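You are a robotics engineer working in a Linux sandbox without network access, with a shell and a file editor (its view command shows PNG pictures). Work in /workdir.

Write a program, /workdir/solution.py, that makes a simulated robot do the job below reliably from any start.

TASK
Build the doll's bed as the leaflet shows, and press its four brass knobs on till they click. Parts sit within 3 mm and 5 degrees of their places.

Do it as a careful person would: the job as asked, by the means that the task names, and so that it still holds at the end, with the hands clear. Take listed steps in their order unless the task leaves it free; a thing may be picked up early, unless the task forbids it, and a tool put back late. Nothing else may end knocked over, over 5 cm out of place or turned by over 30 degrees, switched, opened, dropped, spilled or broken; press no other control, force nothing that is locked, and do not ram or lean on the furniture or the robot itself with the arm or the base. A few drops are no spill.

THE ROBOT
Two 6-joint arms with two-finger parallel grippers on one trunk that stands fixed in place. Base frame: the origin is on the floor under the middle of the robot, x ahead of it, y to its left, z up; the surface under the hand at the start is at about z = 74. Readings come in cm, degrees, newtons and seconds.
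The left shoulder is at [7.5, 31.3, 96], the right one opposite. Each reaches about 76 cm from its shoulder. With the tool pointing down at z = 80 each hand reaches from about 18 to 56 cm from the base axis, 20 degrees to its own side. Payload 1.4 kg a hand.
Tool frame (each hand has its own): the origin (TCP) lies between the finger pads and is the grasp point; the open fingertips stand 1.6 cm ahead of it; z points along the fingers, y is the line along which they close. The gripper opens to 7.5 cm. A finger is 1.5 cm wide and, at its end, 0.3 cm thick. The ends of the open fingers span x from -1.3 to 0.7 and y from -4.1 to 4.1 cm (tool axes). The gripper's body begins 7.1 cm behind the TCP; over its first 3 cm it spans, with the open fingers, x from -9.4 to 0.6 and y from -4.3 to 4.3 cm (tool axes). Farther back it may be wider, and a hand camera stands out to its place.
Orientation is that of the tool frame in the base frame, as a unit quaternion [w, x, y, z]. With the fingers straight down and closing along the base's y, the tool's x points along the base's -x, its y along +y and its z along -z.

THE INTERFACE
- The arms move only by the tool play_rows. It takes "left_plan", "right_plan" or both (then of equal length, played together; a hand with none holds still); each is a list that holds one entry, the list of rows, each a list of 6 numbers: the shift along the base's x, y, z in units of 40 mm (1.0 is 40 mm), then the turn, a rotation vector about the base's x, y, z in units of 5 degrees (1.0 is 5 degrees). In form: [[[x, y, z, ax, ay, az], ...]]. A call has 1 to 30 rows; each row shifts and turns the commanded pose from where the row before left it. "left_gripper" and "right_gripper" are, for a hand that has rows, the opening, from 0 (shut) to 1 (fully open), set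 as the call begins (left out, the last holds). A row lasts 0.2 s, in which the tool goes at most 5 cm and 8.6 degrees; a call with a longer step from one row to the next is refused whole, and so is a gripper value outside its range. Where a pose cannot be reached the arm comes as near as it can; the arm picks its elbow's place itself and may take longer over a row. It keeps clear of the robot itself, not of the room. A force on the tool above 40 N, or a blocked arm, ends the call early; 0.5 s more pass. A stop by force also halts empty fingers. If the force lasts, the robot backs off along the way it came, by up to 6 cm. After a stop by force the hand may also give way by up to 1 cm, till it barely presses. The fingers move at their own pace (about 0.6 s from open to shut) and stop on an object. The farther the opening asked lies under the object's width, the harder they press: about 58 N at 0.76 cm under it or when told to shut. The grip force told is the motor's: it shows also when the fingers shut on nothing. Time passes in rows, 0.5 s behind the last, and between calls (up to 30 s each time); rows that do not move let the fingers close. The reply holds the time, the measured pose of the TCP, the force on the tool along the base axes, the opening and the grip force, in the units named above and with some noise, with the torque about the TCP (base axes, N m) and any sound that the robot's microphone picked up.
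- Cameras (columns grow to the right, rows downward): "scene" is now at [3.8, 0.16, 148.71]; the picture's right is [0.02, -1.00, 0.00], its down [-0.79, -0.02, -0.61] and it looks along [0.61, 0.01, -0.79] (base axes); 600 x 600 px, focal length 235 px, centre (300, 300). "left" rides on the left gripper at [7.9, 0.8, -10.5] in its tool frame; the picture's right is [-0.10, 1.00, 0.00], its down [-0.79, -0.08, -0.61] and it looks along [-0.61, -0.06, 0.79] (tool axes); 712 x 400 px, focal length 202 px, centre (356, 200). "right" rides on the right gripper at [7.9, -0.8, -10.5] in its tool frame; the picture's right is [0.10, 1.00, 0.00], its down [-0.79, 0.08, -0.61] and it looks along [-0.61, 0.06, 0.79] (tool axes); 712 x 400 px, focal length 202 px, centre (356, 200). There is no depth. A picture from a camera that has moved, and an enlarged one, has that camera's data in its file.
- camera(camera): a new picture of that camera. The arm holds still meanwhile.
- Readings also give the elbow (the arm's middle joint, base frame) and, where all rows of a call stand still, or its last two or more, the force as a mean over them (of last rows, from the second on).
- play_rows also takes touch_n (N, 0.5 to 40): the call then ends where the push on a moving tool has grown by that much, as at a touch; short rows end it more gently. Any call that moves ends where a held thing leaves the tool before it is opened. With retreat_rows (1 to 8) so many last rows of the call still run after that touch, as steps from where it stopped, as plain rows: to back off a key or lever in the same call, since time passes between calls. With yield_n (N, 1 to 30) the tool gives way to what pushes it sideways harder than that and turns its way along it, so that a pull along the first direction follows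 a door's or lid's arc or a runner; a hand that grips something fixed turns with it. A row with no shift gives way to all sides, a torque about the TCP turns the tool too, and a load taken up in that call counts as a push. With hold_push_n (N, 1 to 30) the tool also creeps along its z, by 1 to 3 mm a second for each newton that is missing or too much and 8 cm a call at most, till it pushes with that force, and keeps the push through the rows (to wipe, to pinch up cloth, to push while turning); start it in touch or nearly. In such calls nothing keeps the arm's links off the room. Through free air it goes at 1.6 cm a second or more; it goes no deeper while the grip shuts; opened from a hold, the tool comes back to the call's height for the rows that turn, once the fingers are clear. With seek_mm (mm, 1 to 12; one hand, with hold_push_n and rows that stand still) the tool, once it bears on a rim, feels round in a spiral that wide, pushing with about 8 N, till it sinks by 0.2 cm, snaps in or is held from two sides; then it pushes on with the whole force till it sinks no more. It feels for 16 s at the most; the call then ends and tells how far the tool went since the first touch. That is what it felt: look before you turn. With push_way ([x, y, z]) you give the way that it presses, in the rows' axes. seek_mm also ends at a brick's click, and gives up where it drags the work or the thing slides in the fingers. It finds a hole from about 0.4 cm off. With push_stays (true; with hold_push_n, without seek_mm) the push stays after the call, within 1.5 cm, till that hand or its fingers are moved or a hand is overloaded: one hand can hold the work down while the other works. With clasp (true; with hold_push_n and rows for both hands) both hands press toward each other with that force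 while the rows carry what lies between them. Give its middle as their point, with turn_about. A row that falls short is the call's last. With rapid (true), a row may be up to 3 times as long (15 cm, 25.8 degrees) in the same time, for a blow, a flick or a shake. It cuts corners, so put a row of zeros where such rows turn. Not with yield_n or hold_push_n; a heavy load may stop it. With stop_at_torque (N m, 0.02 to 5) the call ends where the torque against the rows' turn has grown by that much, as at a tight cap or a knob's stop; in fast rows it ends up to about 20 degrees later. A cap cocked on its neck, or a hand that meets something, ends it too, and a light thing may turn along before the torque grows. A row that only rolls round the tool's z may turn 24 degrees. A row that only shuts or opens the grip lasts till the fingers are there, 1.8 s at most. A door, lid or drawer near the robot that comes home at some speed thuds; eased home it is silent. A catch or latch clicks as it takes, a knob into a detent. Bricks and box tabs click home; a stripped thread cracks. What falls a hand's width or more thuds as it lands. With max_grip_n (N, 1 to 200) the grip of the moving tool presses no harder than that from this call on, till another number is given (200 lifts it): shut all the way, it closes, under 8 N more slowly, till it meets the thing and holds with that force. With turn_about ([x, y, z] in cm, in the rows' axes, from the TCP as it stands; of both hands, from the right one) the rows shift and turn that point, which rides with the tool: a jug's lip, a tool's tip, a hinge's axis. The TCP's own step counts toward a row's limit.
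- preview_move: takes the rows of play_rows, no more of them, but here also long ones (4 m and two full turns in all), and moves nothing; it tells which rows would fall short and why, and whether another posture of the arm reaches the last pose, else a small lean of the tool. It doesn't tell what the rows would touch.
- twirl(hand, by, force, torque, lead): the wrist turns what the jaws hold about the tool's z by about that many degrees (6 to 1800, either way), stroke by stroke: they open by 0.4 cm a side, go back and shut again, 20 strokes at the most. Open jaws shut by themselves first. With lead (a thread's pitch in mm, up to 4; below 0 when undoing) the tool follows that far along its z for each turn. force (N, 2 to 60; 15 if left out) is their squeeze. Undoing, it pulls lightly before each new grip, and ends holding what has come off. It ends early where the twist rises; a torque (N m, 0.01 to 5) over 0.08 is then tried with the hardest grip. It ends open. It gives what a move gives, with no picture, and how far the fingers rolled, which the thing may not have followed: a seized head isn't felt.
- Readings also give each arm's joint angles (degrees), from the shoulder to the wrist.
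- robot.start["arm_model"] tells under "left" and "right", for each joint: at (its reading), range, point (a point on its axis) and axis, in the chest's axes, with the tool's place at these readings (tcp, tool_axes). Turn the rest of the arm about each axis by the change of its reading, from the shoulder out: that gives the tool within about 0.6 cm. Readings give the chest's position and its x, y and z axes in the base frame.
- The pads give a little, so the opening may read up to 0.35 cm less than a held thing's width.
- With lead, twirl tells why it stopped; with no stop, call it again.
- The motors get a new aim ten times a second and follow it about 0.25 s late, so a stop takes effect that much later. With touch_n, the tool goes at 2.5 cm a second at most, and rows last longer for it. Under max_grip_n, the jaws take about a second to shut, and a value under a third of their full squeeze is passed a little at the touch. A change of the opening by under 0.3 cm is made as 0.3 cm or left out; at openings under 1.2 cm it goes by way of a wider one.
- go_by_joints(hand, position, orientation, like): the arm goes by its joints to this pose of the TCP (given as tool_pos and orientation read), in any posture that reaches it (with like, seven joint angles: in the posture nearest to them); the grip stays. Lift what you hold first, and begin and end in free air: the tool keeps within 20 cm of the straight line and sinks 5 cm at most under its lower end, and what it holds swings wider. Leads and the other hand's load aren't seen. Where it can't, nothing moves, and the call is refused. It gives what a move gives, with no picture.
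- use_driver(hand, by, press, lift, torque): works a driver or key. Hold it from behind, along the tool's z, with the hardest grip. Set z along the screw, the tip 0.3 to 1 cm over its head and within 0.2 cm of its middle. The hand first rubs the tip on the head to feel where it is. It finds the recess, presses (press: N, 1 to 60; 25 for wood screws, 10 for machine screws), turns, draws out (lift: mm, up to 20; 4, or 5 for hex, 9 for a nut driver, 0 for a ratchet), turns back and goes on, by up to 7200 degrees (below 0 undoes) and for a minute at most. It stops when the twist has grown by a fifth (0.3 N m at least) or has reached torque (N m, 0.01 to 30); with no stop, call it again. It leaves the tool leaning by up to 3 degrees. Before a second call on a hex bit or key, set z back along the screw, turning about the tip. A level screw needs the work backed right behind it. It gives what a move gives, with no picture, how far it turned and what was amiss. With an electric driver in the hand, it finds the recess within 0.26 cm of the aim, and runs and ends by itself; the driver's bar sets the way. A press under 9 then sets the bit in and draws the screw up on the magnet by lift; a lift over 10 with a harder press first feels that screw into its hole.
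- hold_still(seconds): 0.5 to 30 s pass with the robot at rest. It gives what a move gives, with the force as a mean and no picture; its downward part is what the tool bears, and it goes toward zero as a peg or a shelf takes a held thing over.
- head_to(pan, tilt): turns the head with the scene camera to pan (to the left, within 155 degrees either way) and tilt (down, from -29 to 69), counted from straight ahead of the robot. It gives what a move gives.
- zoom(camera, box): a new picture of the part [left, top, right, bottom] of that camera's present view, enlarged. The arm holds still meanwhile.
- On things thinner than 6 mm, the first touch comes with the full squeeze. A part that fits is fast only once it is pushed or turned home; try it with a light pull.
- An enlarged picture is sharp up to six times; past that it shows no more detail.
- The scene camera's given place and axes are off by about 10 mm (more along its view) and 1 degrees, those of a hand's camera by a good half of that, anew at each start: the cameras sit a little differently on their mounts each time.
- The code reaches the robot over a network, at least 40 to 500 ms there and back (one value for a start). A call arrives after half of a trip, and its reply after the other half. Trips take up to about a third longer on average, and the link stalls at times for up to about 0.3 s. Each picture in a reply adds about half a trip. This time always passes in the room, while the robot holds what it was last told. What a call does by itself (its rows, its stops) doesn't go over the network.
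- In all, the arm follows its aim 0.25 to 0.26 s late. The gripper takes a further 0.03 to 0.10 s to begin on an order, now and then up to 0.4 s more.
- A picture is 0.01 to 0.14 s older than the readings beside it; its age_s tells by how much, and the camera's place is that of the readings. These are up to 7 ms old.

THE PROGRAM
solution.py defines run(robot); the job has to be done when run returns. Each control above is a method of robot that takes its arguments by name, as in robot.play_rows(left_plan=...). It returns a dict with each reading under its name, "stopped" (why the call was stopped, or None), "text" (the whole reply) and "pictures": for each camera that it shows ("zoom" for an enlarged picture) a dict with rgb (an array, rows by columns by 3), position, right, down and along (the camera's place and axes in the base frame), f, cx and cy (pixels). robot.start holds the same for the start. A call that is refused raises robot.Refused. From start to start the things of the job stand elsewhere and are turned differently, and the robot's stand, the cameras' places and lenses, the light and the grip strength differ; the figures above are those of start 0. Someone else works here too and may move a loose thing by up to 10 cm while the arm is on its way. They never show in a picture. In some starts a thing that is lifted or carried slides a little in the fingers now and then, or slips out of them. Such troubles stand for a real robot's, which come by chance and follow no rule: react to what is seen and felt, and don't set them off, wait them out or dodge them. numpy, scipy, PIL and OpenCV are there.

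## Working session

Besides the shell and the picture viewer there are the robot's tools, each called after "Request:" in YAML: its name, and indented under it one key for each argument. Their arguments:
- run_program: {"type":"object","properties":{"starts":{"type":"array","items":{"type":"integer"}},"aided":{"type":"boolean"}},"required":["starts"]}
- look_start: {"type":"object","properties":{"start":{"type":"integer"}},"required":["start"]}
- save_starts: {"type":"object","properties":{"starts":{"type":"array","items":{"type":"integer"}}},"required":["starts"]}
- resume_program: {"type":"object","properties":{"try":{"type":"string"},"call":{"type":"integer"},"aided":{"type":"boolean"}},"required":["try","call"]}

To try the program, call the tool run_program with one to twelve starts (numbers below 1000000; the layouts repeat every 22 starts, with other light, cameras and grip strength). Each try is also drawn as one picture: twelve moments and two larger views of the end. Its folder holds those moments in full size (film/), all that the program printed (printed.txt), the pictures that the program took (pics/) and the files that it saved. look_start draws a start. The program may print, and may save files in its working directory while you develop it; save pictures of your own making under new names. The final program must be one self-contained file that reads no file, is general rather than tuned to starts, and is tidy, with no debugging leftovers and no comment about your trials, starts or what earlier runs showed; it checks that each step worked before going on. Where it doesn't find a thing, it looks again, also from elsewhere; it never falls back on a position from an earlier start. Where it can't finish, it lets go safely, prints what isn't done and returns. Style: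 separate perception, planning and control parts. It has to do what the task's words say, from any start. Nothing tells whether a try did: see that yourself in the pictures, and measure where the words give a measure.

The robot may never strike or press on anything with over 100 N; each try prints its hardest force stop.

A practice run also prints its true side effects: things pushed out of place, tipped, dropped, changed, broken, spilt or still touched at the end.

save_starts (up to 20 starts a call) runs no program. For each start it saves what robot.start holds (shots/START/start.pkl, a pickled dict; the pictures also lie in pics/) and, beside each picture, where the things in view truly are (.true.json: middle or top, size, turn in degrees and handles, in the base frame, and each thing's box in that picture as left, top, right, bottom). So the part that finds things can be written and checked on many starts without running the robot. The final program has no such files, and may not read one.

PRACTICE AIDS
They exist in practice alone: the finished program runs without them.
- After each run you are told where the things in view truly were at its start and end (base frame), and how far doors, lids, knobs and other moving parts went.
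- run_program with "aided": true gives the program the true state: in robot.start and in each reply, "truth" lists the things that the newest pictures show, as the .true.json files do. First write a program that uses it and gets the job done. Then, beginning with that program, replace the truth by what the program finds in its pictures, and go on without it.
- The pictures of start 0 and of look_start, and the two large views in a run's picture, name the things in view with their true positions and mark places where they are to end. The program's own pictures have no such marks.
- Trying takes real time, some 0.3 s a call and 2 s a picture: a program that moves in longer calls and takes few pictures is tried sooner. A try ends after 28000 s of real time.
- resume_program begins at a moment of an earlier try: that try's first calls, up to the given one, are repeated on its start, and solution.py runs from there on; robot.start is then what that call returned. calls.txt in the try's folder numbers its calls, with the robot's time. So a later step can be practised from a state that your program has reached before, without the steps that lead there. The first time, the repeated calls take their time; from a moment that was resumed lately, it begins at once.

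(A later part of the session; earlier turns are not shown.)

```bash
cd /workdir && for d in runs/035_*; do echo -n "$(basename $d): "; grep "PRESS\|newtons" $d/log.txt | awk '{ if ($3=="PRESS") printf "%s L%s ", substr($7,1,1),$9; else if ($3=="newtons") n=$4; else printf "%s%s | ", n, ($4>c?"*":""); if ($3=="PRESSED") c=$4}'; echo; done; grep -n "PRESS\|bear \|newtons\|!!\|grip \|steered" runs/035_start89/log.txt | awk '/PRESS .55.78/{f=1} f' | cut -c1-170 | grep -v newtons| head -60
```

```text
035_start100: l L35 15* | r L19 19* | l L10 15* | r L10 24.50* | 
035_start102: l L26 19* | r L26 19* | l L10 15* | r L10 15* | 
035_start104: r L28 27 | r L26 27 | r L26 15 | r L26 15* | r L9 24.50* | r L11 22* | r L11 19* | 
035_start107: l L26 19* | r L21 15* | l L10 15* | r L10 24.50* | 
035_start89: l L35 24.50 | l L34 24.50 | l L34 24.50 | l L35 24.50 | l L34 24.50 | l L34 24.50 | l L34 24.50 | r L20 15* | l L10 30 | l L10 15 | l L10 15* | r L10 15* | 
035_start90: l L27 0* | r L15 19* | l L11 22* | r L10 15* | 
035_start92: l L26 15* | r L11 15* | l L10 15* | r L10 19* | 
035_start94: l L15 22* | r L15 15* | l L10 15* | r L10 15* | 
035_start95: l L20 19* | r L11 19* | l L10 15* | r L10 15* | 
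035_start97: l L28 22* | r L26 15* | l L9 19* | r L9 15* | 
035_start98: l L28 19* | r L10 19* | l L10 19* | r L10 22* | 
035_start99: l L15 19* | r L15 15* | l L10 15* | r L10 22* | 
1226:1062 1699.0  PRESS (55.78,-18.11,89.19 y2.0 t0.9) right lean 20
1237:1074 1720.2   steered 5 [-0.   0.4 -1.   0.  -0.1 -0.   0.3  0.4 -0.8]
1242:1077 1724.6   steered 3 [ 0.2 -0.1  0.4  0.  -0.2  0.   0.1 -0.1  0.5]
1243:1078 1726.4   grip 0.00 -> 2.06
1245:1079 1727.6    bear lead [ 0.05  4.81  2.58  2.11 -0.81  0.29] dq [-0.03  0.05  0.28  0.04 -0.04 -0.05] F [0.8, 0.7, 12.5] None
1246:1080 1731.4     !! play_rows None heard: snap
1248:1080 1731.4    bear lead [ 0.14  5.5   2.75  2.77 -0.61  0.08] dq [-0.12  0.14  0.56 -0.28 -0.36  0.19] F [2.3, -0.2, 18.2] None
1250:1081 1732.5   bear lead [-0.01 -0.3   0.2  -0.07 -0.15 -0.06] dq [-0.1   0.08  0.23 -0.37 -0.2   0.29] F [1.9, 0.2, 1.8]
1251:1082 1733.8   grip 4.20 -> 4.22
1253:1083 1735.8  PRESSED 1
1264:1092 1748.6    steered 1 [ 0.   0.6  0.  -0.   0.1  0.  -0.1  0.6  0.1]
1265:1093 1750.0    grip 0.00 -> 2.04
1279:1109 1779.6    steered 2 [-1.3  1.5  1.  -0.5  0.2  0. ]
1283:1111 1782.5    steered 2 [-0.2  0.6  0.8 -0.4  0.1  0. ]
1288:1116 1788.1    steered 1 [-0.6  0.5  0.3 -0.7  0.2  0. ]
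1297:1126 1799.5    grip 4.89 -> 4.94
1304:1134 1816.4  PRESS (37.92,8.22,93.24 y2.2 t0.7) left lean 10
1311:1140 1827.7   grip 0.00 -> 2.08
1313:1141 1828.8    bear lead [ 0.13  3.54  2.34 -0.36 -0.07 -0.12] dq [-0.19  0.18  0.08  0.   -0.06 -0.1 ] F [4.2, -2.2, 15.2] None
1315:1142 1832.4    bear lead [-0.02  4.17  2.51 -0.2  -0.38  0.28] dq [-0.04  0.15  0.32 -0.21  0.24 -0.52] F [3.0, -1.4, 17.3] None
1317:1143 1836.0    bear lead [ 0.08  5.53  2.94 -0.04 -0.28  0.01] dq [-0.14 -0.    0.7  -0.49  0.11 -0.3 ] F [3.6, -1.7, 22.1] None
1319:1144 1839.7    bear lead [ 0.11  6.42  3.24 -0.13 -0.21  0.16] dq [-0.17  0.01  1.02 -0.48  0.03 -0.48] F [3.0, -2.1, 25.9] None
1321:1145 1843.3    bear lead [ 0.11  7.07  3.68 -0.11 -0.35  0.07] dq [-0.17  0.12  1.08 -0.58  0.15 -0.43] F [0.9, 0.3, 27.1] None
1323:1146 1847.1    bear lead [ 0.17  7.34  4.09 -0.13 -0.3  -0.18] dq [-0.24  0.61  1.18 -0.63  0.08 -0.21] F [-0.6, 0.6, 28.4] None
1325:1147 1850.7    bear lead [ 0.06  8.24  4.6  -0.12 -0.5  -0.21] dq [-0.12  0.61  1.28 -0.73  0.26 -0.21] F [2.7, -2.3, 34.1] None
1327:1148 1851.9   bear lead [-0.15  0.73  0.35 -0.09 -0.04 -0.09] dq [-0.03 -0.35  0.7  -0.63  0.26 -0.18] F [-0.6, 0.9, 3.0]
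1328:1149 1853.2   grip 4.20 -> 4.16
1330:1150 1855.2  PRESSED 1
1333:1153 1855.2  PRESS (37.97,8.27,93.18 y2.4 t0.3) left lean 10
1340:1159 1865.8   grip 0.00 -> 2.06
1342:1160 1866.9    bear lead [-0.11  3.54  2.26 -0.28 -0.56 -0.14] dq [ 0.06  0.19  0.16 -0.08  0.03  0.02] F [1.9, -1.3, 12.7] None
1343:1161 1870.7     !! play_rows None heard: snap
1345:1161 1870.7    bear lead [ 0.15  4.14  2.46 -0.15  0.2  -0.37] dq [-0.21  0.18  0.36 -0.26 -0.79  0.23] F [1.0, -1.5, 16.7] None
1346:1162 1871.8     !! go_by_joints None heard: pop
1348:1162 1871.8   bear lead [-0.03  0.02 -0.15 -0.   -0.02 -0.05] dq [-0.24 -0.06  0.28 -0.23 -0.82  0.23] F [-2.9, 2.3, -0.1]
1349:1163 1873.2   grip 4.20 -> 4.16
1351:1164 1875.3  PRESSED 1
1354:1167 1875.3  PRESS (37.95,8.28,93.20 y1.7 t0.3) left lean 10
1362:1173 1886.2   steered 1 [-0.   0.1  0.5  0.1  0.1  0.  -0.2  0.1  0.5]
1363:1174 1888.2   grip 0.00 -> 2.06
1365:1175 1889.2    bear lead [-0.12  3.53  2.33 -0.37 -0.49 -0.16] dq [ 0.06  0.2   0.12 -0.    0.08  0.01] F [-2.3, 1.9, 12.2] None
1366:1176 1892.8     !! play_rows None heard: snap
1368:1176 1892.8    bear lead [-0.02  4.02  2.5  -0.18 -0.66 -0.56] dq [-0.03  0.3   0.34 -0.25  0.2   0.4 ] F [2.6, -1.9, 19.9] None
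1370:1177 1893.9   bear lead [-0.14 -0.02 -0.09 -0.05 -0.13 -0.09] dq [ 0.05  0.11  0.23 -0.19  0.29  0.43] F [-0.3, 0.4, 0.4]
1371:1178 1895.2   grip 4.20 -> 4.24
1373:1179 1897.3  PRESSED 2
1385:1188 1913.8    steered 1 [ 0.3 -0.7 -0.   0.1 -0.3 -0.   0.4 -0.7  0. ]
1396:1196 1926.3    steered 6 [ 0.7 -1.3  1.1  0.2 -0.4  0.   0.6 -1.3  1. ]
1399:1198 1929.3    grip 0.00 -> 2.04
1406:1203 1938.0    grip 4.89 -> 4.83
1417:1210 1949.1    grip 0.00 -> 2.06
1430:1225 1979.0    steered 1 [ 0.  -1.1 -0.3 -0.4  0.1 -0. ]
1433:1226 1980.5    steered 1 [ 0.1 -0.1 -0.4 -0.4  0.1 -0. ]
1442:1236 1991.5    grip 4.91 -> 4.96
1448:1242 2004.2  PRESS (38.81,-18.78,89.18 y1.9 t0.9) right lean 10
1455:1248 2015.0   steered 1 [0.5 0.5 0.4 0.2 0.2 0.  0.4 0.5 0.4]
1457:1249 2016.2   grip 0.00 -> 2.08
1459:1250 2017.3    bear lead [ 0.    3.    2.27 -1.6  -0.21  0.18] dq [-0.01  0.17 -0.05  0.03  0.08 -0.  ] F [0.2, 0.2, 12.6] None
1460:1251 2021.0     !! play_rows None heard: snap
1462:1251 2021.0    bear lead [ 0.01  3.42  2.43 -1.52 -0.05  0.06] dq [-0.02  0.26  0.15 -0.27 -0.09  0.15] F [0.2, 0.4, 19.0] None
```

```bash
cd /workdir && ls && cat dev/cfg.json && wc -l src/*.py && ls runs | tail -20
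```

```text
bak
dev
pics
runs
shots
solution.py
src
start0
{"tests":[[52,30,17,[36,44,48,54],0],[52,30,17,[36,44,48,54],1],[42,10,25,[44,48],0]],"limit":2800}
   264 src/a_geometry.py
   117 src/b_models.py
   222 src/b_robot.py
   321 src/c_fit.py
   304 src/d_find.py
   323 src/e_world.py
   298 src/f_grasps.py
   466 src/g_plan.py
   184 src/h_drive.py
   415 src/i_hand.py
   268 src/j_job.py
  3182 total
029_start67
030_start67
031_start67
032_start67
033_start67
034_start67
035_start100
035_start102
035_start104
035_start107
035_start89
035_start90
035_start92
035_start94
035_start95
035_start97
035_start98
035_start99
036_start89
037_start89
```

```bash
cd /workdir && cat src/h_drive.py
```

```text
# ======================================================================================
# Control: driving the soft joints
# ======================================================================================

class Setback(Exception):
    """A step didn't work; the job goes on from what it then finds."""


class Link:
    """The connection to the robot; keeps the newest readings and counts the knobs heard to snap on."""

    def __init__(self, robot):
        self.robot, self.readings, self.clicks = robot, dict(robot.start), 0

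    def call(self, name, **arguments):
        try:
            reply = getattr(self.robot, name)(**arguments)
        except self.robot.Refused as refusal:
            raise Setback(f"{name} was refused: {refusal}") from refusal
        self.readings = {**self.readings, **reply}
        heard = " ".join(line for line in reply["text"].splitlines() if line.startswith("heard"))
        self.clicks += ("snap" in heard or "click" in heard) - ("pop" in heard)
        return reply

    def picture(self, camera, box=None):
        if box is None:
            return self.call("camera", camera=camera)["pictures"][camera]
        return self.call("zoom", camera=camera, box=[int(v) for v in box])["pictures"]["zoom"]


def eased(rows):
    """Shares of a way, one for each row, that begin and end slowly."""
    return (1 - np.cos(np.linspace(0, np.pi, max(1, int(np.ceil(rows))) + 1)[1:])) / 2


class Drive:
    """Moves one arm along joint paths.

    A joint moves only when its aim leads it by more than its friction, so the aim runs ahead by
    that much and is put back on the joint at the end, which keeps it from creeping on. Friction
    grows with the load and is uneven, so the leads are corrected by what each move falls short:
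    a little for good, and more for as long as the joint stays near that angle.
    """

    FRICTION = np.array([0.6, 0.58, 0.7, 1.6, 1.26, 0.98])
    FRICTION_BY_LOAD = np.array([0, 0.96, 0.45, 0, 0, 0])
    DROOP = np.array([0, -0.35, -0.25, -0.1, 0, 0])
    SCATTER = np.array([0.1, 0.16, 0.36, 0.24, 0.13, 0.11])
    STIFFNESS = np.array([80, 80, 80, 10, 10, 10])  # N m per radian
    ROW_SHIFT, ROW_TURN = 4.6, 8.0
    OVER_FRICTION = 1.15

    def __init__(self, link, side):
        self.link, self.side = link, side
        self.linkage = Linkage(link.readings["arm_model"][side], link.readings["chest position"])
        self.aim, self.adrift, self.plays = self.q, True, 0
        self.lasting, self.passing, self.learnt_at = np.zeros((2, 6)), np.zeros((2, 6)), self.q

    def reading(self, name):
        return self.link.readings[f"{self.side}_{name}"]

    def _kept(self, q):
        return np.exp(-np.abs(q - self.learnt_at) / 1.5)

    def leads(self, q):
        """By how much the aims have to lead at these angles: forward, and backward."""
        friction = self.FRICTION + self.FRICTION_BY_LOAD * np.abs(np.r_[0, self.linkage.levers(q), 0])
        return self.DROOP + [friction, -friction] + self.lasting + self._kept(q) * self.passing

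    def idle(self, q):
        """The aims that leave the joints at rest at these angles."""
        return q + self.DROOP + self.lasting.mean(0)

    @property
    def q(self):
        """Joint angles, sharpened by the finer reading of the tool's pose."""
        q = self.linkage.from_reading(self.reading("joint angles"))
        w, x, y, z = self.reading("orientation")
        read = Pose(self.reading("tool_pos"), Rotation.from_quat([x, y, z, w]).as_matrix())
        noise = np.r_[np.full(3, 0.012), np.full(3, 0.0009), np.full(6, 0.04)]
        rows = np.vstack([self.linkage.jacobian(q), np.eye(6)]) / noise[:, None]
        miss = np.r_[self.linkage.pose(q).twist_to(read), np.zeros(6)] / noise
        return q + np.linalg.lstsq(rows, miss, rcond=None)[0]

    def anchor(self, q):
        """Sets the aim outright; returns False if the robot refuses that and it stays as it was."""
        pose = self.linkage.pose(q)
        x, y, z, w = Rotation.from_matrix(pose.R).as_quat().tolist()
        self.plays = 0
        try:
            self.link.call("go_by_joints", hand=self.side, position=pose.p.tolist(), orientation=[w, x, y, z],
                           like=[float(angle) for angle in self.reading("joint angles")])
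        except Setback:
            return False
        self.aim, self.adrift = np.array(q, float), False
        return True

    def refresh(self):
        """Rids the aim of the small errors that rows add up to."""
        if self.plays > 15:
            self.anchor(self.idle(self.q))

    def _rows_needed(self, a, b):
        shift, turn = self.linkage.pose(a).gap_to(self.linkage.pose(b))
        return max(shift / self.ROW_SHIFT, turn / self.ROW_TURN, np.abs(b - a).max() / 12)

    def play(self, aims, opening=None, **options):
        """Plays joint aims as rows; returns why the arm stopped short, or None."""
        chain = [self.aim]
        for aim in np.clip(aims, self.linkage.low + 0.3, self.linkage.high - 0.3):
            count = max(1, int(np.ceil(self._rows_needed(chain[-1], aim))))
            chain.extend(np.linspace(chain[-1], aim, count + 1)[1:])
        poses = [self.linkage.pose(aim) for aim in chain]
        twists = np.array([a.twist_to(b) for a, b in zip(poses, poses[1:])])
        rows = np.c_[twists[:, :3] / 4, np.degrees(twists[:, 3:]) / 5]
        if opening is not None:
            options[f"{self.side}_gripper"] = float(np.clip(opening / FULL_OPENING, 0, 1))
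        for begin in range(0, len(rows), 30):
            part = rows[begin:begin + 30]
            reply = self.link.call("play_rows", **{f"{self.side}_plan": [part.tolist()]}, **options)
            self.aim, self.plays = chain[begin + len(part)], self.plays + 1
            if reply["stopped"] or "out of reach" in reply["text"]:
                self.aim, self.adrift = self.q, True
                return reply["stopped"] or "a pose was out of reach"
        return None

    def grip(self, opening):
        return self.play([self.aim], opening)

    def follow(self, path, opening=None, adapt=True):
        """Goes through joint angles, one set for each row."""
        start = turning = self.q
        aims, ways = [], np.zeros(6)
        for q in path:
            moving = np.abs(q - turning) > 0.03
            ways, turning = np.where(moving, np.sign(q - turning), ways), np.where(moving, q, turning)
            aims.append(np.select([ways > 0, ways < 0], list(q + self.leads(q)), self.idle(q)))
        stopped = self.play(aims + aims[-1:] + [self.idle(path[-1])], opening)
        if adapt and not stopped:
            self._adapt(ways, path[-1], np.abs(self.q - start) < 0.08)
        return stopped

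    def _adapt(self, ways, goal, stuck):
        short, used = np.clip(goal - self.q, -0.6, 0.6), np.array([ways > 0, ways < 0])
        gain = np.where(stuck, 0.95 * used, 0.6 * used + 0.2 * used[::-1])
        self.passing = np.clip(self._kept(goal) * self.passing + gain * short, -0.9, 0.9)
        self.lasting = np.clip(self.lasting + 0.06 * used * ~stuck * short, -0.5, 0.5)
        self.learnt_at = goal

    def travel(self, waypoints, opening=None):
        """Goes straight, by the joints, from waypoint to waypoint."""
        if self.adrift:
            self.anchor(self.q - (0, 3, 0, 0, 0, 0))
        legs = zip([self.q] + waypoints, waypoints)
        path = [a + share * (b - a) for a, b in legs for share in eased(self._rows_needed(a, b) / 0.62)]
        stopped = self.follow(path, opening)
        if not stopped:
            self.refresh()
        return stopped

    def bearing(self, q, force, torque):
        """The aims with which the tool, held at these angles, exerts a force and a torque."""
        torques = np.degrees(np.r_[force / 100, torque] @ self.linkage.jacobian(q))
        return self.idle(q) + np.degrees(torques / self.STIFFNESS)

    def bear_down(self, forces, rocking):
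        """Pushes down with one force after another till a click is heard, then eases off.

        A push that is a little askew jams, so meanwhile the tool rocks with a torque that goes round.
        """
        q, clicks = self.q, self.link.clicks
        torques = [rot(EZ, 60 * k) @ rocking + 0.4 * (-1) ** k * EZ for k in range(6)] + [np.zeros(3)]
        stopped = self.play([self.bearing(q, -forces[0] * EZ, torques[-1])])
        for newtons in forces:
            if stopped or self.link.clicks > clicks:
                break
            aims = [self.bearing(q, -self.OVER_FRICTION * newtons * EZ, torque) for torque in torques]
            stopped = self.play(np.repeat(aims, 2, 0), hold_push_n=newtons, push_way=[0, 0, -1])
            if self.reading("contact_force")[2] < newtons - 13:  # under the load the robot has dropped the aim
                self.aim, stopped = self.q, True
        if not self.anchor(self.idle(self.q)):
            self.play([self.idle(self.q)])
```

```bash
cd /workdir && cat src/i_hand.py
```

```text
# ======================================================================================
# Control: what a hand does with a part
# ======================================================================================

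JOINT_SETS = np.array(list(itertools.product((False, True), repeat=6))[1:])


def best_nudge(rows, miss):
    """The step of the fewest and steadiest joints that takes away a miss (in tolerances)."""
    def trial(used):
        own, step = rows[:, used], np.zeros(6)
        step[used] = np.linalg.solve(own.T @ own + 0.15 * np.eye(used.sum()), own.T @ miss)
        left = miss - rows @ step
        scatter = np.sum((own * Drive.SCATTER[used]) ** 2)
        return left @ left + scatter + 0.15 * step @ step + 100 * max(0, np.abs(left).max() - 0.7), step

    return min(map(trial, JOINT_SETS), key=first)[1]


class Hand:
    GATE, BITES, DROP = 0.4, (0.45, 0.62), 0.3
    IN_GRIP = freedom((0.35, 0.06, 0.35), (0.8, 4, 0.8))
    BALL_IN_GRIP = freedom((0.25, 0.06, 0.25), 6)
    PUSHES, ROCKING = (15, 19, 22, 24.5, 27, 30), (0.6, 0.8)

    def __init__(self, world, planner, arm):
        self.world, self.planner, self.arm, self.drive = world, planner, arm, arm.drive
        self.load, self.grasp, self.origin, self.taken_at = None, None, None, None

    # ---- moving -----------------------------------------------------------------------

    def _checked(self, stopped):
        """Takes in what a move did, and notices a lost part or a stop."""
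        self.world.update()
        if self.load is not None and self.arm.opening < self.grasp.width - 0.45:
            part, self.load = self.load, None
            if part.slot is None:
                self.world.forget(part)
            else:
                part.set_loose(level_with_slot(part))
            raise Setback(f"the {part.kind} left the fingers")
        if stopped:
            raise Setback(f"the arm stopped: {stopped}")

    def _joints_for(self, pose):
        """The joint angles for a tool pose, or for one close by if the arm can't quite reach it."""
        calibration, linkage = self.arm.calibration, self.arm.linkage
        q = np.clip(calibration.solve(pose.p, pose.R, nearest=True), linkage.low + 0.5, linkage.high - 0.5)
        if calibration.pose(q).gap_to(pose)[0] > 0.8:
            raise Setback("a pose is out of reach")
        return q

    def _reaches(self, pose):
        return self.arm.linkage.room(self.arm.calibration.solve(pose.p, pose.R)) > 0.5

    def travel(self, goal, opening=None):
        """Goes round everything to these joint angles."""
        widest = max(opening or 0, self.arm.opening)
        route = self.arm.linkage.room(goal) > 0.5 and self.planner.route(self.arm, goal, widest, self.load)
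        if not route:
            raise Setback("no way is clear")
        self._checked(self.drive.travel(route, opening))

    def go_near(self, pose, opening=None):
        self.travel(self.planner.vantage(self.arm, pose, opening or self.arm.opening, self.load), opening)

    def glide(self, *poses, speed=1.1, opening=None):
        """Takes the tool along straight lines through these poses, by `speed` cm a row."""
        path = []
        for a, b in zip((self.arm.tool.pose, *poses), poses):
            shift, turn = a.gap_to(b)
            path += [self._joints_for(a.toward(b, share)) for share in eased(max(shift, turn / 4) / speed)]
        self._checked(self.drive.follow(path, opening))

    def rise(self, height):
        """Goes straight up, as far as the arm reaches."""
        tool = self.arm.tool.pose
        within = list(filter(self._reaches, (tool.shifted(EZ * height * share) for share in (1, 0.8, 0.6, 0.4))))
        if within:
            self.glide(within[0])

    def rest(self):
        if np.abs(self.arm.q - rest_joints(self.arm)).max() > 5:
            self.travel(rest_joints(self.arm))

    def face(self, slot):
        """Turns the hand's camera on a joint from the side; returns whether it could."""
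        q = self.planner.lookout(self.arm, slot)
        route = q is not None and self.planner.route(self.arm, q, FULL_OPENING)
        if route:
            self._checked(self.drive.travel(route, FULL_OPENING))
        return bool(route)

    def _motion(self, points):
        """How points that ride on the tool move for a degree of each joint."""
        J = self.arm.linkage.jacobian(self.arm.q + self.arm.calibration.error(self.arm.q))
        return J[:3].T + cross(J[3:].T[None], (points - self.arm.tool.pose.p)[:, None])

    def _miss(self, body, goal, keys, above=0.0):
        """How the joints move key points, and how far those are off, in tolerances.

        A body that is to wait `above` its goal has to be where the shoulder alone would take it there.
        """
        points = body.pose(keys[:, :3])
        motion, miss = self._motion(points), goal(keys[:, :3]) - points
        if above:
            slant = motion[:, 1] / motion[:, 1, 2:] - EZ
            miss = miss - slant * miss[:, 2:] + EZ * above
            motion = motion - slant[:, None] * motion[..., 2:]
        rows = np.swapaxes(motion @ goal.R / keys[:, None, 3:], 1, 2).reshape(-1, 6)
        return rows, (miss @ goal.R / keys[:, 3:]).ravel()

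    def error(self, body, goal, keys, above=0.0):
        return np.abs(self._miss(body, goal, keys, above)[1]).max()

    def steer(self, body, goal, keys, above=0.0, slack=1.0, tries=8):
        """Nudges the joints till a body is at its goal; returns how many nudges that took."""
        errors = []
        for count in range(tries):
            rows, miss = self._miss(body, goal, keys, above)
            errors.append(np.abs(miss).max() / slack)
            caught = count > 2 and min(errors[-3:]) > max(2.5, 0.8 * errors[-4])
            if caught or errors[-1] <= 1 + 0.04 * count:
                return count
            self._checked(self.drive.follow([self.arm.q + best_nudge(rows / slack, miss / slack)]))
        return tries

    def _drag(self, shift):
        """Shifts the tool against friction: its aim runs on till it has followed."""
        q, start, way, lead = self.arm.q, self.arm.tool.pose, unit(shift), 0.0
        step = self._joints_for(start.shifted(way)) - q
        ready = np.select([step > 0.4, step < -0.4], list(q + self.drive.leads(q)), self.drive.idle(q))
        for _ in range(14):
            left = (start.p + shift - self.arm.tool.pose.p) @ way
            if left < 0.05:
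                break
            lead += min(left, 0.2)
            self._checked(self.drive.play([ready + lead * step] * 2))
        self._checked(self.drive.play([self.drive.idle(self.arm.q)]))

    def _dip(self, body, level):
        """Takes a body's origin to a level by the shoulder alone, the steadiest way up or down."""
        sign = np.sign(level - body.pose.p[2])
        for count in range(4):
            way = level - body.pose.p[2]
            if way * sign < 0.12:
                break
            step = (way + sign * 0.2 * count) / self._motion(body.pose.p[None])[0, 1, 2]
            path = [self.arm.q + (0, step * share, 0, 0, 0, 0) for share in (0.5, 1)]
            self._checked(self.drive.follow(path, adapt=False))

    def _roomiest(self, poses, width, obstacles):
        """The opening that leaves the fingers most room about a part of this width, and that room."""
        q = np.array([self.arm.calibration.solve(pose.p, pose.R) for pose in poses])
        openings = width + np.array([0.9, 1.2, 1.6, 2.1, 2.8])
        heights = np.array([self.planner.clearance(self.arm, q[0], opening, []) for opening in openings])
        openings = openings[~(heights < min(0.4, heights[0] - 0.03))]
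        gaps = [min(np.nan_to_num(self.planner.clearance(self.arm, q, opening, obstacles, floor=False)).min(),
                    (opening - width) / 2) for opening in openings]
        return openings[np.argmax(gaps)], max(gaps)

    # ---- taking -----------------------------------------------------------------------

    def _approach(self, part, pick, span, lift):
        """Comes down till the open fingers stand about a part; returns False if they have no room or reach."""
        poses = [pick.shifted(EZ * lift * share) for share in (0, 0.3, 0.6)]
        if not all(map(self._reaches, poses)):
            return False
        board = [self.world.board] * bool(part.corners()[:, 2].min() < self.world.BOARD_LEVEL - 0.5)
        opening, room = self._roomiest(poses, span, self.planner.obstacles(part) + board)
        if room < 0.05:
            return False
        stages = [min(lift, 3.2), 1.4] if room < 0.7 else []
        self.glide(pick.shifted(EZ * (lift - 0.6)), pick.shifted(EZ * (stages + [0])[0]), opening=opening)
        for height, below in zip(stages, stages[1:] + [0]):
            self.steer(self.arm.tool, pick.shifted(EZ * height), FINGER_KEYS, slack=1.2, tries=3)
            self.glide(pick.shifted(EZ * below), speed=0.6)
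        self.steer(self.arm.tool, pick, FINGER_KEYS, tries=6)
        if self.error(self.arm.tool, pick, FINGER_KEYS) > 2.5:
            self.rise(lift)
            raise Setback(f"something keeps the fingers from the {part.kind}")
        if board and self.arm.tool.pose.p[2] > pick.p[2] + 0.15:
            self._dip(self.arm.tool, self.arm.tool.pose.p[2] + 0.2)
        return True

    def _close_on(self, part, grasp, pick):
        self._checked(self.drive.grip(0))
        if not (1 if grasp.rough else grasp.width - 0.4) < self.arm.opening < grasp.width + 0.35:
            self._checked(self.drive.grip(grasp.span + 1.2))
            self.rise(self.planner.LIFT)
            raise Setback(f"the fingers didn't get the {part.kind}")
        off = self.arm.tool.pose.twist_to(pick).reshape(2, 3) @ self.arm.tool.pose.R
        part.parent, part.local = self.arm.tool, Pose(off[0] * (1, 0, 1), rot_vec(off[1] * EY)) @ grasp.local.inv
        part.doubt = self.BALL_IN_GRIP if part.kind == "knob" else self.IN_GRIP
        self.load, self.origin = part, part.pose if grasp.rough else pick @ grasp.local.inv
        self.grasp, self.taken_at = Grasp(grasp.local, min(grasp.width, self.arm.opening + 0.05), 0), self.arm.tool.pose

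    def take(self, carry):
        """Picks a part up; returns False if a close look finds it lying otherwise than planned for."""
        part, grasp, lift = carry.part, carry.grasp, self.planner.LIFT
        expected = part.pose
        self.go_near(carry.pick.shifted(EZ * lift), grasp.span + 2)
        if not self.world.inspect(part, self.arm):
            raise Setback(f"the {part.kind} isn't where it was")
        found = nearest_twin(part.kind, part.pose, expected)
        shift, turn = expected.gap_to(found)
        pick = found @ expected.inv @ carry.pick
        if shift > 2 or turn > 15 or not self._approach(part, pick, grasp.span, lift):
            return False
        self._close_on(part, grasp, pick)
        self.rise(lift)
        if part.kind in BARS:
            self._check_grip(self.world.fit([self.world.hand_view(self.arm)], {part: part.doubt}))
        return True

    def _check_grip(self, fit):
        if self.load.kind in BARS and self.world.slippage(self.load, fit) > 1.8:
            raise Setback(f"the {self.load.kind} is held too far from where it should be")

    def _stand_over(self, carry, opening):
        """Looks at a part of the bed from just above; returns the tool's pose for working on it."""
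        part, expected = carry.part, carry.part.pose
        self.go_near(carry.pick.shifted(EZ * self.planner.LOW_LIFT), opening)
        if self.world.study(self.arm, part.corners()).quality(part) < self.world.POOR + 0.2 * (part.kind == "knob"):
            if part.kind == "knob":
                self.world.forget(part)
            raise Setback(f"the {part.kind} isn't where it was put")
        if part.kind == "knob":
            return carry.pick.shifted(part.pose.p - expected.p)
        return nearest_twin(part.kind, part.pose, expected) @ expected.inv @ carry.pick

    def _reach_for(self, carry):
        """Brings the open fingers about a part of the bed; returns the tool's pose for it."""
        pick = self._stand_over(carry, carry.grasp.width + 2.4)
        if not self._approach(carry.part, pick, carry.grasp.width, self.planner.LOW_LIFT):
            raise Setback(f"the fingers can't get about the {carry.part.kind}")
        self.steer(self.arm.tool, pick, FINGER_KEYS, slack=0.6, tries=4)
        return pick

    # ---- putting ----------------------------------------------------------------------

    def _tool_for(self, pose, height=0.0):
        return nearest_twin(self.load.kind, pose, self.load.pose).shifted(EZ * height) @ self.load.local.inv

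    def bring(self, pose, height):
        """Carries the held part to some height over a pose."""
        tool = pose.shifted(EZ * height) @ self.load.local.inv
        shift, turn = self.arm.tool.pose.gap_to(tool)
        if norm((tool.p - self.arm.tool.pose.p)[:2]) < 1.5 and turn < 10:
            self.glide(tool)
        else:
            self.go_near(tool)

    def let_go(self, settled, height):
        """Opens the fingers and draws them up; the part is expected to come to rest at a pose."""
        part, tool = self.load, self.arm.tool.pose
        poses = [tool.shifted(EZ * height * share) for share in (0, 0.3, 0.6)]
        opening, _ = self._roomiest(poses, self.grasp.width, self.planner.obstacles(part))
        self.load = None
        part.set_loose(settled, 2.5)
        self._checked(self.drive.grip(opening))
        if abs(tool.R[2, 1]) > 0.4:  # the lower finger would take the part up again
            self.glide(tool.shifted(-1.6 * tool.R[:, 2]))
        self.rise(height)

    def set_down(self, carry):
        part, lift = self.load, self.planner.LIFT
        self.bring(carry.release, lift)
        self.world.look(self.arm, {part: part.doubt})
        goal = self._tool_for(carry.release)
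        self.glide(goal.shifted(EZ * (lift - 1)), goal)
        self.steer(self.arm.tool, goal, FINGER_KEYS * (1, 1, 1, 2, 3, 1), tries=3)
        self.let_go(carry.settled, lift)

    def _study(self, slot):
        """Looks closely at the held part and its joint."""
        part = self.load
        if part.family == "panel":
            part.local = flat_on_pads(part.local)
        focus = np.vstack([joint_points(part.kind, pose) for pose in (slot.gate, part.pose)])
        for leeway in (1, 3):
            fit = self.world.study(self.arm, focus, {part: part.doubt * leeway})
            if min(fit.quality(body) for body in [part] + [s.part for s in slot.supports]) > self.world.POOR:
                self._check_grip(fit)
                return
        raise Setback(f"the {part.kind} or its joint isn't where it should show")

    def _gate(self, slot):
        return nearest_twin(slot.kind, slot.gate, self.load.pose)

    def _line_up(self, slot):
        """Brings the held part to wait just over its gate; returns whether a look finds it about there."""
        part, keys, errors = self.load, JOINT_KEYS[slot.kind], [np.inf]
        lift, above = (EZ * self.DROP, 0) if part.family == "end" else (0, self.GATE)
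        for count in range(6):
            if self.steer(part, self._gate(slot).shifted(lift), keys, above):
                self._study(slot)
            errors.append(self.error(part, self._gate(slot).shifted(lift), keys, above))
            if errors[-1] < 1.4 + 0.15 * count or errors[-1] > 0.8 * errors[-2] > 2.8:
                break
        return errors[-1] < 3.5

    def _enter(self, slot):
        """Lowers the held part a little way through its gate; returns whether it went in."""
        part = self.load
        for bite in self.BITES:
            self._dip(part, slot.gate.p[2] - bite)
            self._study(slot)
            gate = self._gate(slot)
            off = (joint_points(part.kind, part.pose) - joint_points(part.kind, gate)) @ gate.R
            if off[:, 2].max() < -0.22 and np.abs(off[:, :2]).max() < 0.45:
                return True
            if off[:, 2].max() > -0.08:
                break
        self._dip(part, gate.p[2] + self.GATE)
        self._study(slot)
        return False

    def _insert(self, slot):
        """Takes the held part from over its slot into its joint; returns whether it went."""
        part, clear = self.load, slot.top - slot.entry + 0.9
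        self.drive.refresh()
        self._study(slot)
        self.glide(self._tool_for(slot.gate, clear + 1.0), self._tool_for(slot.gate, clear + 0.1))
        self._study(slot)
        self.steer(part, self._gate(slot), JOINT_KEYS[slot.kind], clear, slack=2.2, tries=4)
        for _ in range(4):
            if not self._line_up(slot):
                return False
            if part.family == "end" or self._enter(slot):
                return True
        return False

    def _back_out(self, slot):
        """Lifts the held part clear of its joint; if the bed comes along, puts both back."""
        part, low = self.load, self.arm.tool.pose
        height = part.pose.p[2] - slot.pose.p[2]
        self.rise(max(slot.hover - height, 0.5))
        fit = self.world.study(self.arm, joint_points(part.kind, slot.gate), {part: part.doubt * 2})
        if height < slot.entry and any(fit.quality(support.part) < self.world.POOR for support in slot.supports):
            self.glide(low)
            self.let_go(part.pose, self.planner.LIFT)
            raise Setback(f"the {part.kind} stuck in its joint")

    def seat(self, slot):
        """Puts the held part in its slot and lets go, or else lifts it clear; returns which."""
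        part, inside = self.load, False
        try:
            inside = self._insert(slot)
        finally:
            if self.load is not None and not inside:
                self._back_out(slot)
        if inside:
            height = part.pose.p[2] - slot.pose.p[2]
            if part.family == "panel":
                for level in np.linspace(height, 0.6, int(height / 3) + 2)[1:]:
                    self.glide(self._tool_for(slot.pose, level), speed=0.6)
            self.let_go(nearest_twin(part.kind, slot.pose, part.pose), self.planner.LIFT - 1.5 * (part.kind == "knob"))
        return inside

    # ---- working on the bed -----------------------------------------------------------

    def shunt(self, carry, slot):
        """Shifts a rail on the ends' bars till it drops, or presses it down if it rides on nothing.

        The fingers stand off-centre about a tooth and close by steps; the rail falls away from under them.
        """
        rail, tool, axis = carry.part, self.arm.tool, np.argmax(np.abs(carry.pick.R[:, 1] @ slot.pose.R))
        pick = self._stand_over(carry, carry.grasp.width + (2.6 if axis else 1.8))
        hitch = slot.hitch(rail.pose, [axis])
        pick = pick.shifted(slot.shunt(rail.pose, hitch)) if hitch else pick
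        self.glide(pick.shifted(EZ * 2.2), pick.shifted(EZ * 1.1))
        self.steer(tool, pick, FINGER_KEYS, above=0.9, slack=0.7, tries=5)
        if hitch:
            self._dip(tool, pick.p[2])
            for room in (1.4, 1.0, 0.6, 0.2, 0.7):
                self._checked(self.drive.grip(carry.grasp.width + room))
        else:
            self._dip(tool, pick.p[2] - 0.3 - (rail.pose.p - slot.pose.p)[2])
        self.rise(self.planner.LIFT)

    def square(self, carry, slot):
        """Shifts the end in a slot sideways into line: lifts it there, or drags it by its panel."""
        part, end, before = carry.part, slot.part, carry.part.pose
        self._close_on(part, carry.grasp, self._reach_for(carry))
        part.place(nearest_twin(part.kind, part.pose, before), self.arm.tool)
        try:
            for _ in range(5):
                self._study(part.slot)
                if abs(skew(slot)) < 0.06:
                    break
                if part is end:
                    self.steer(end, slot.pose.shifted(EZ * self.DROP), JOINT_KEYS[end.kind], tries=4)
                else:
                    play = end.pose.inv(part.pose.p)[0]
                    self._drag(-skew(slot) * slot.pose.R[:, 0])
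                    end.local = end.local @ Pose(EX * (end.pose.inv(part.pose.p)[0] - play))
        finally:
            if self.load is not None:
                self.let_go(level_with_slot(part), self.planner.LIFT)

    def press(self, carry, earlier):
        """Takes a knob that stands on its peg from above and bears down on it till it clicks."""
        self._reach_for(carry)
        self._checked(self.drive.grip(0))
        held = self.arm.opening
        if abs(held - carry.grasp.width) < 0.4:
            self.drive.bear_down(self.PUSHES, self.ROCKING[earlier % 2] * rot(EZ, 137 * earlier) @ EX)
        self._checked(self.drive.grip(carry.grasp.width + 2))
        self.rise(self.planner.LOW_LIFT + 1)
        if held < 1:
            self.world.forget(carry.part)
            raise Setback("the knob isn't on its peg")
```

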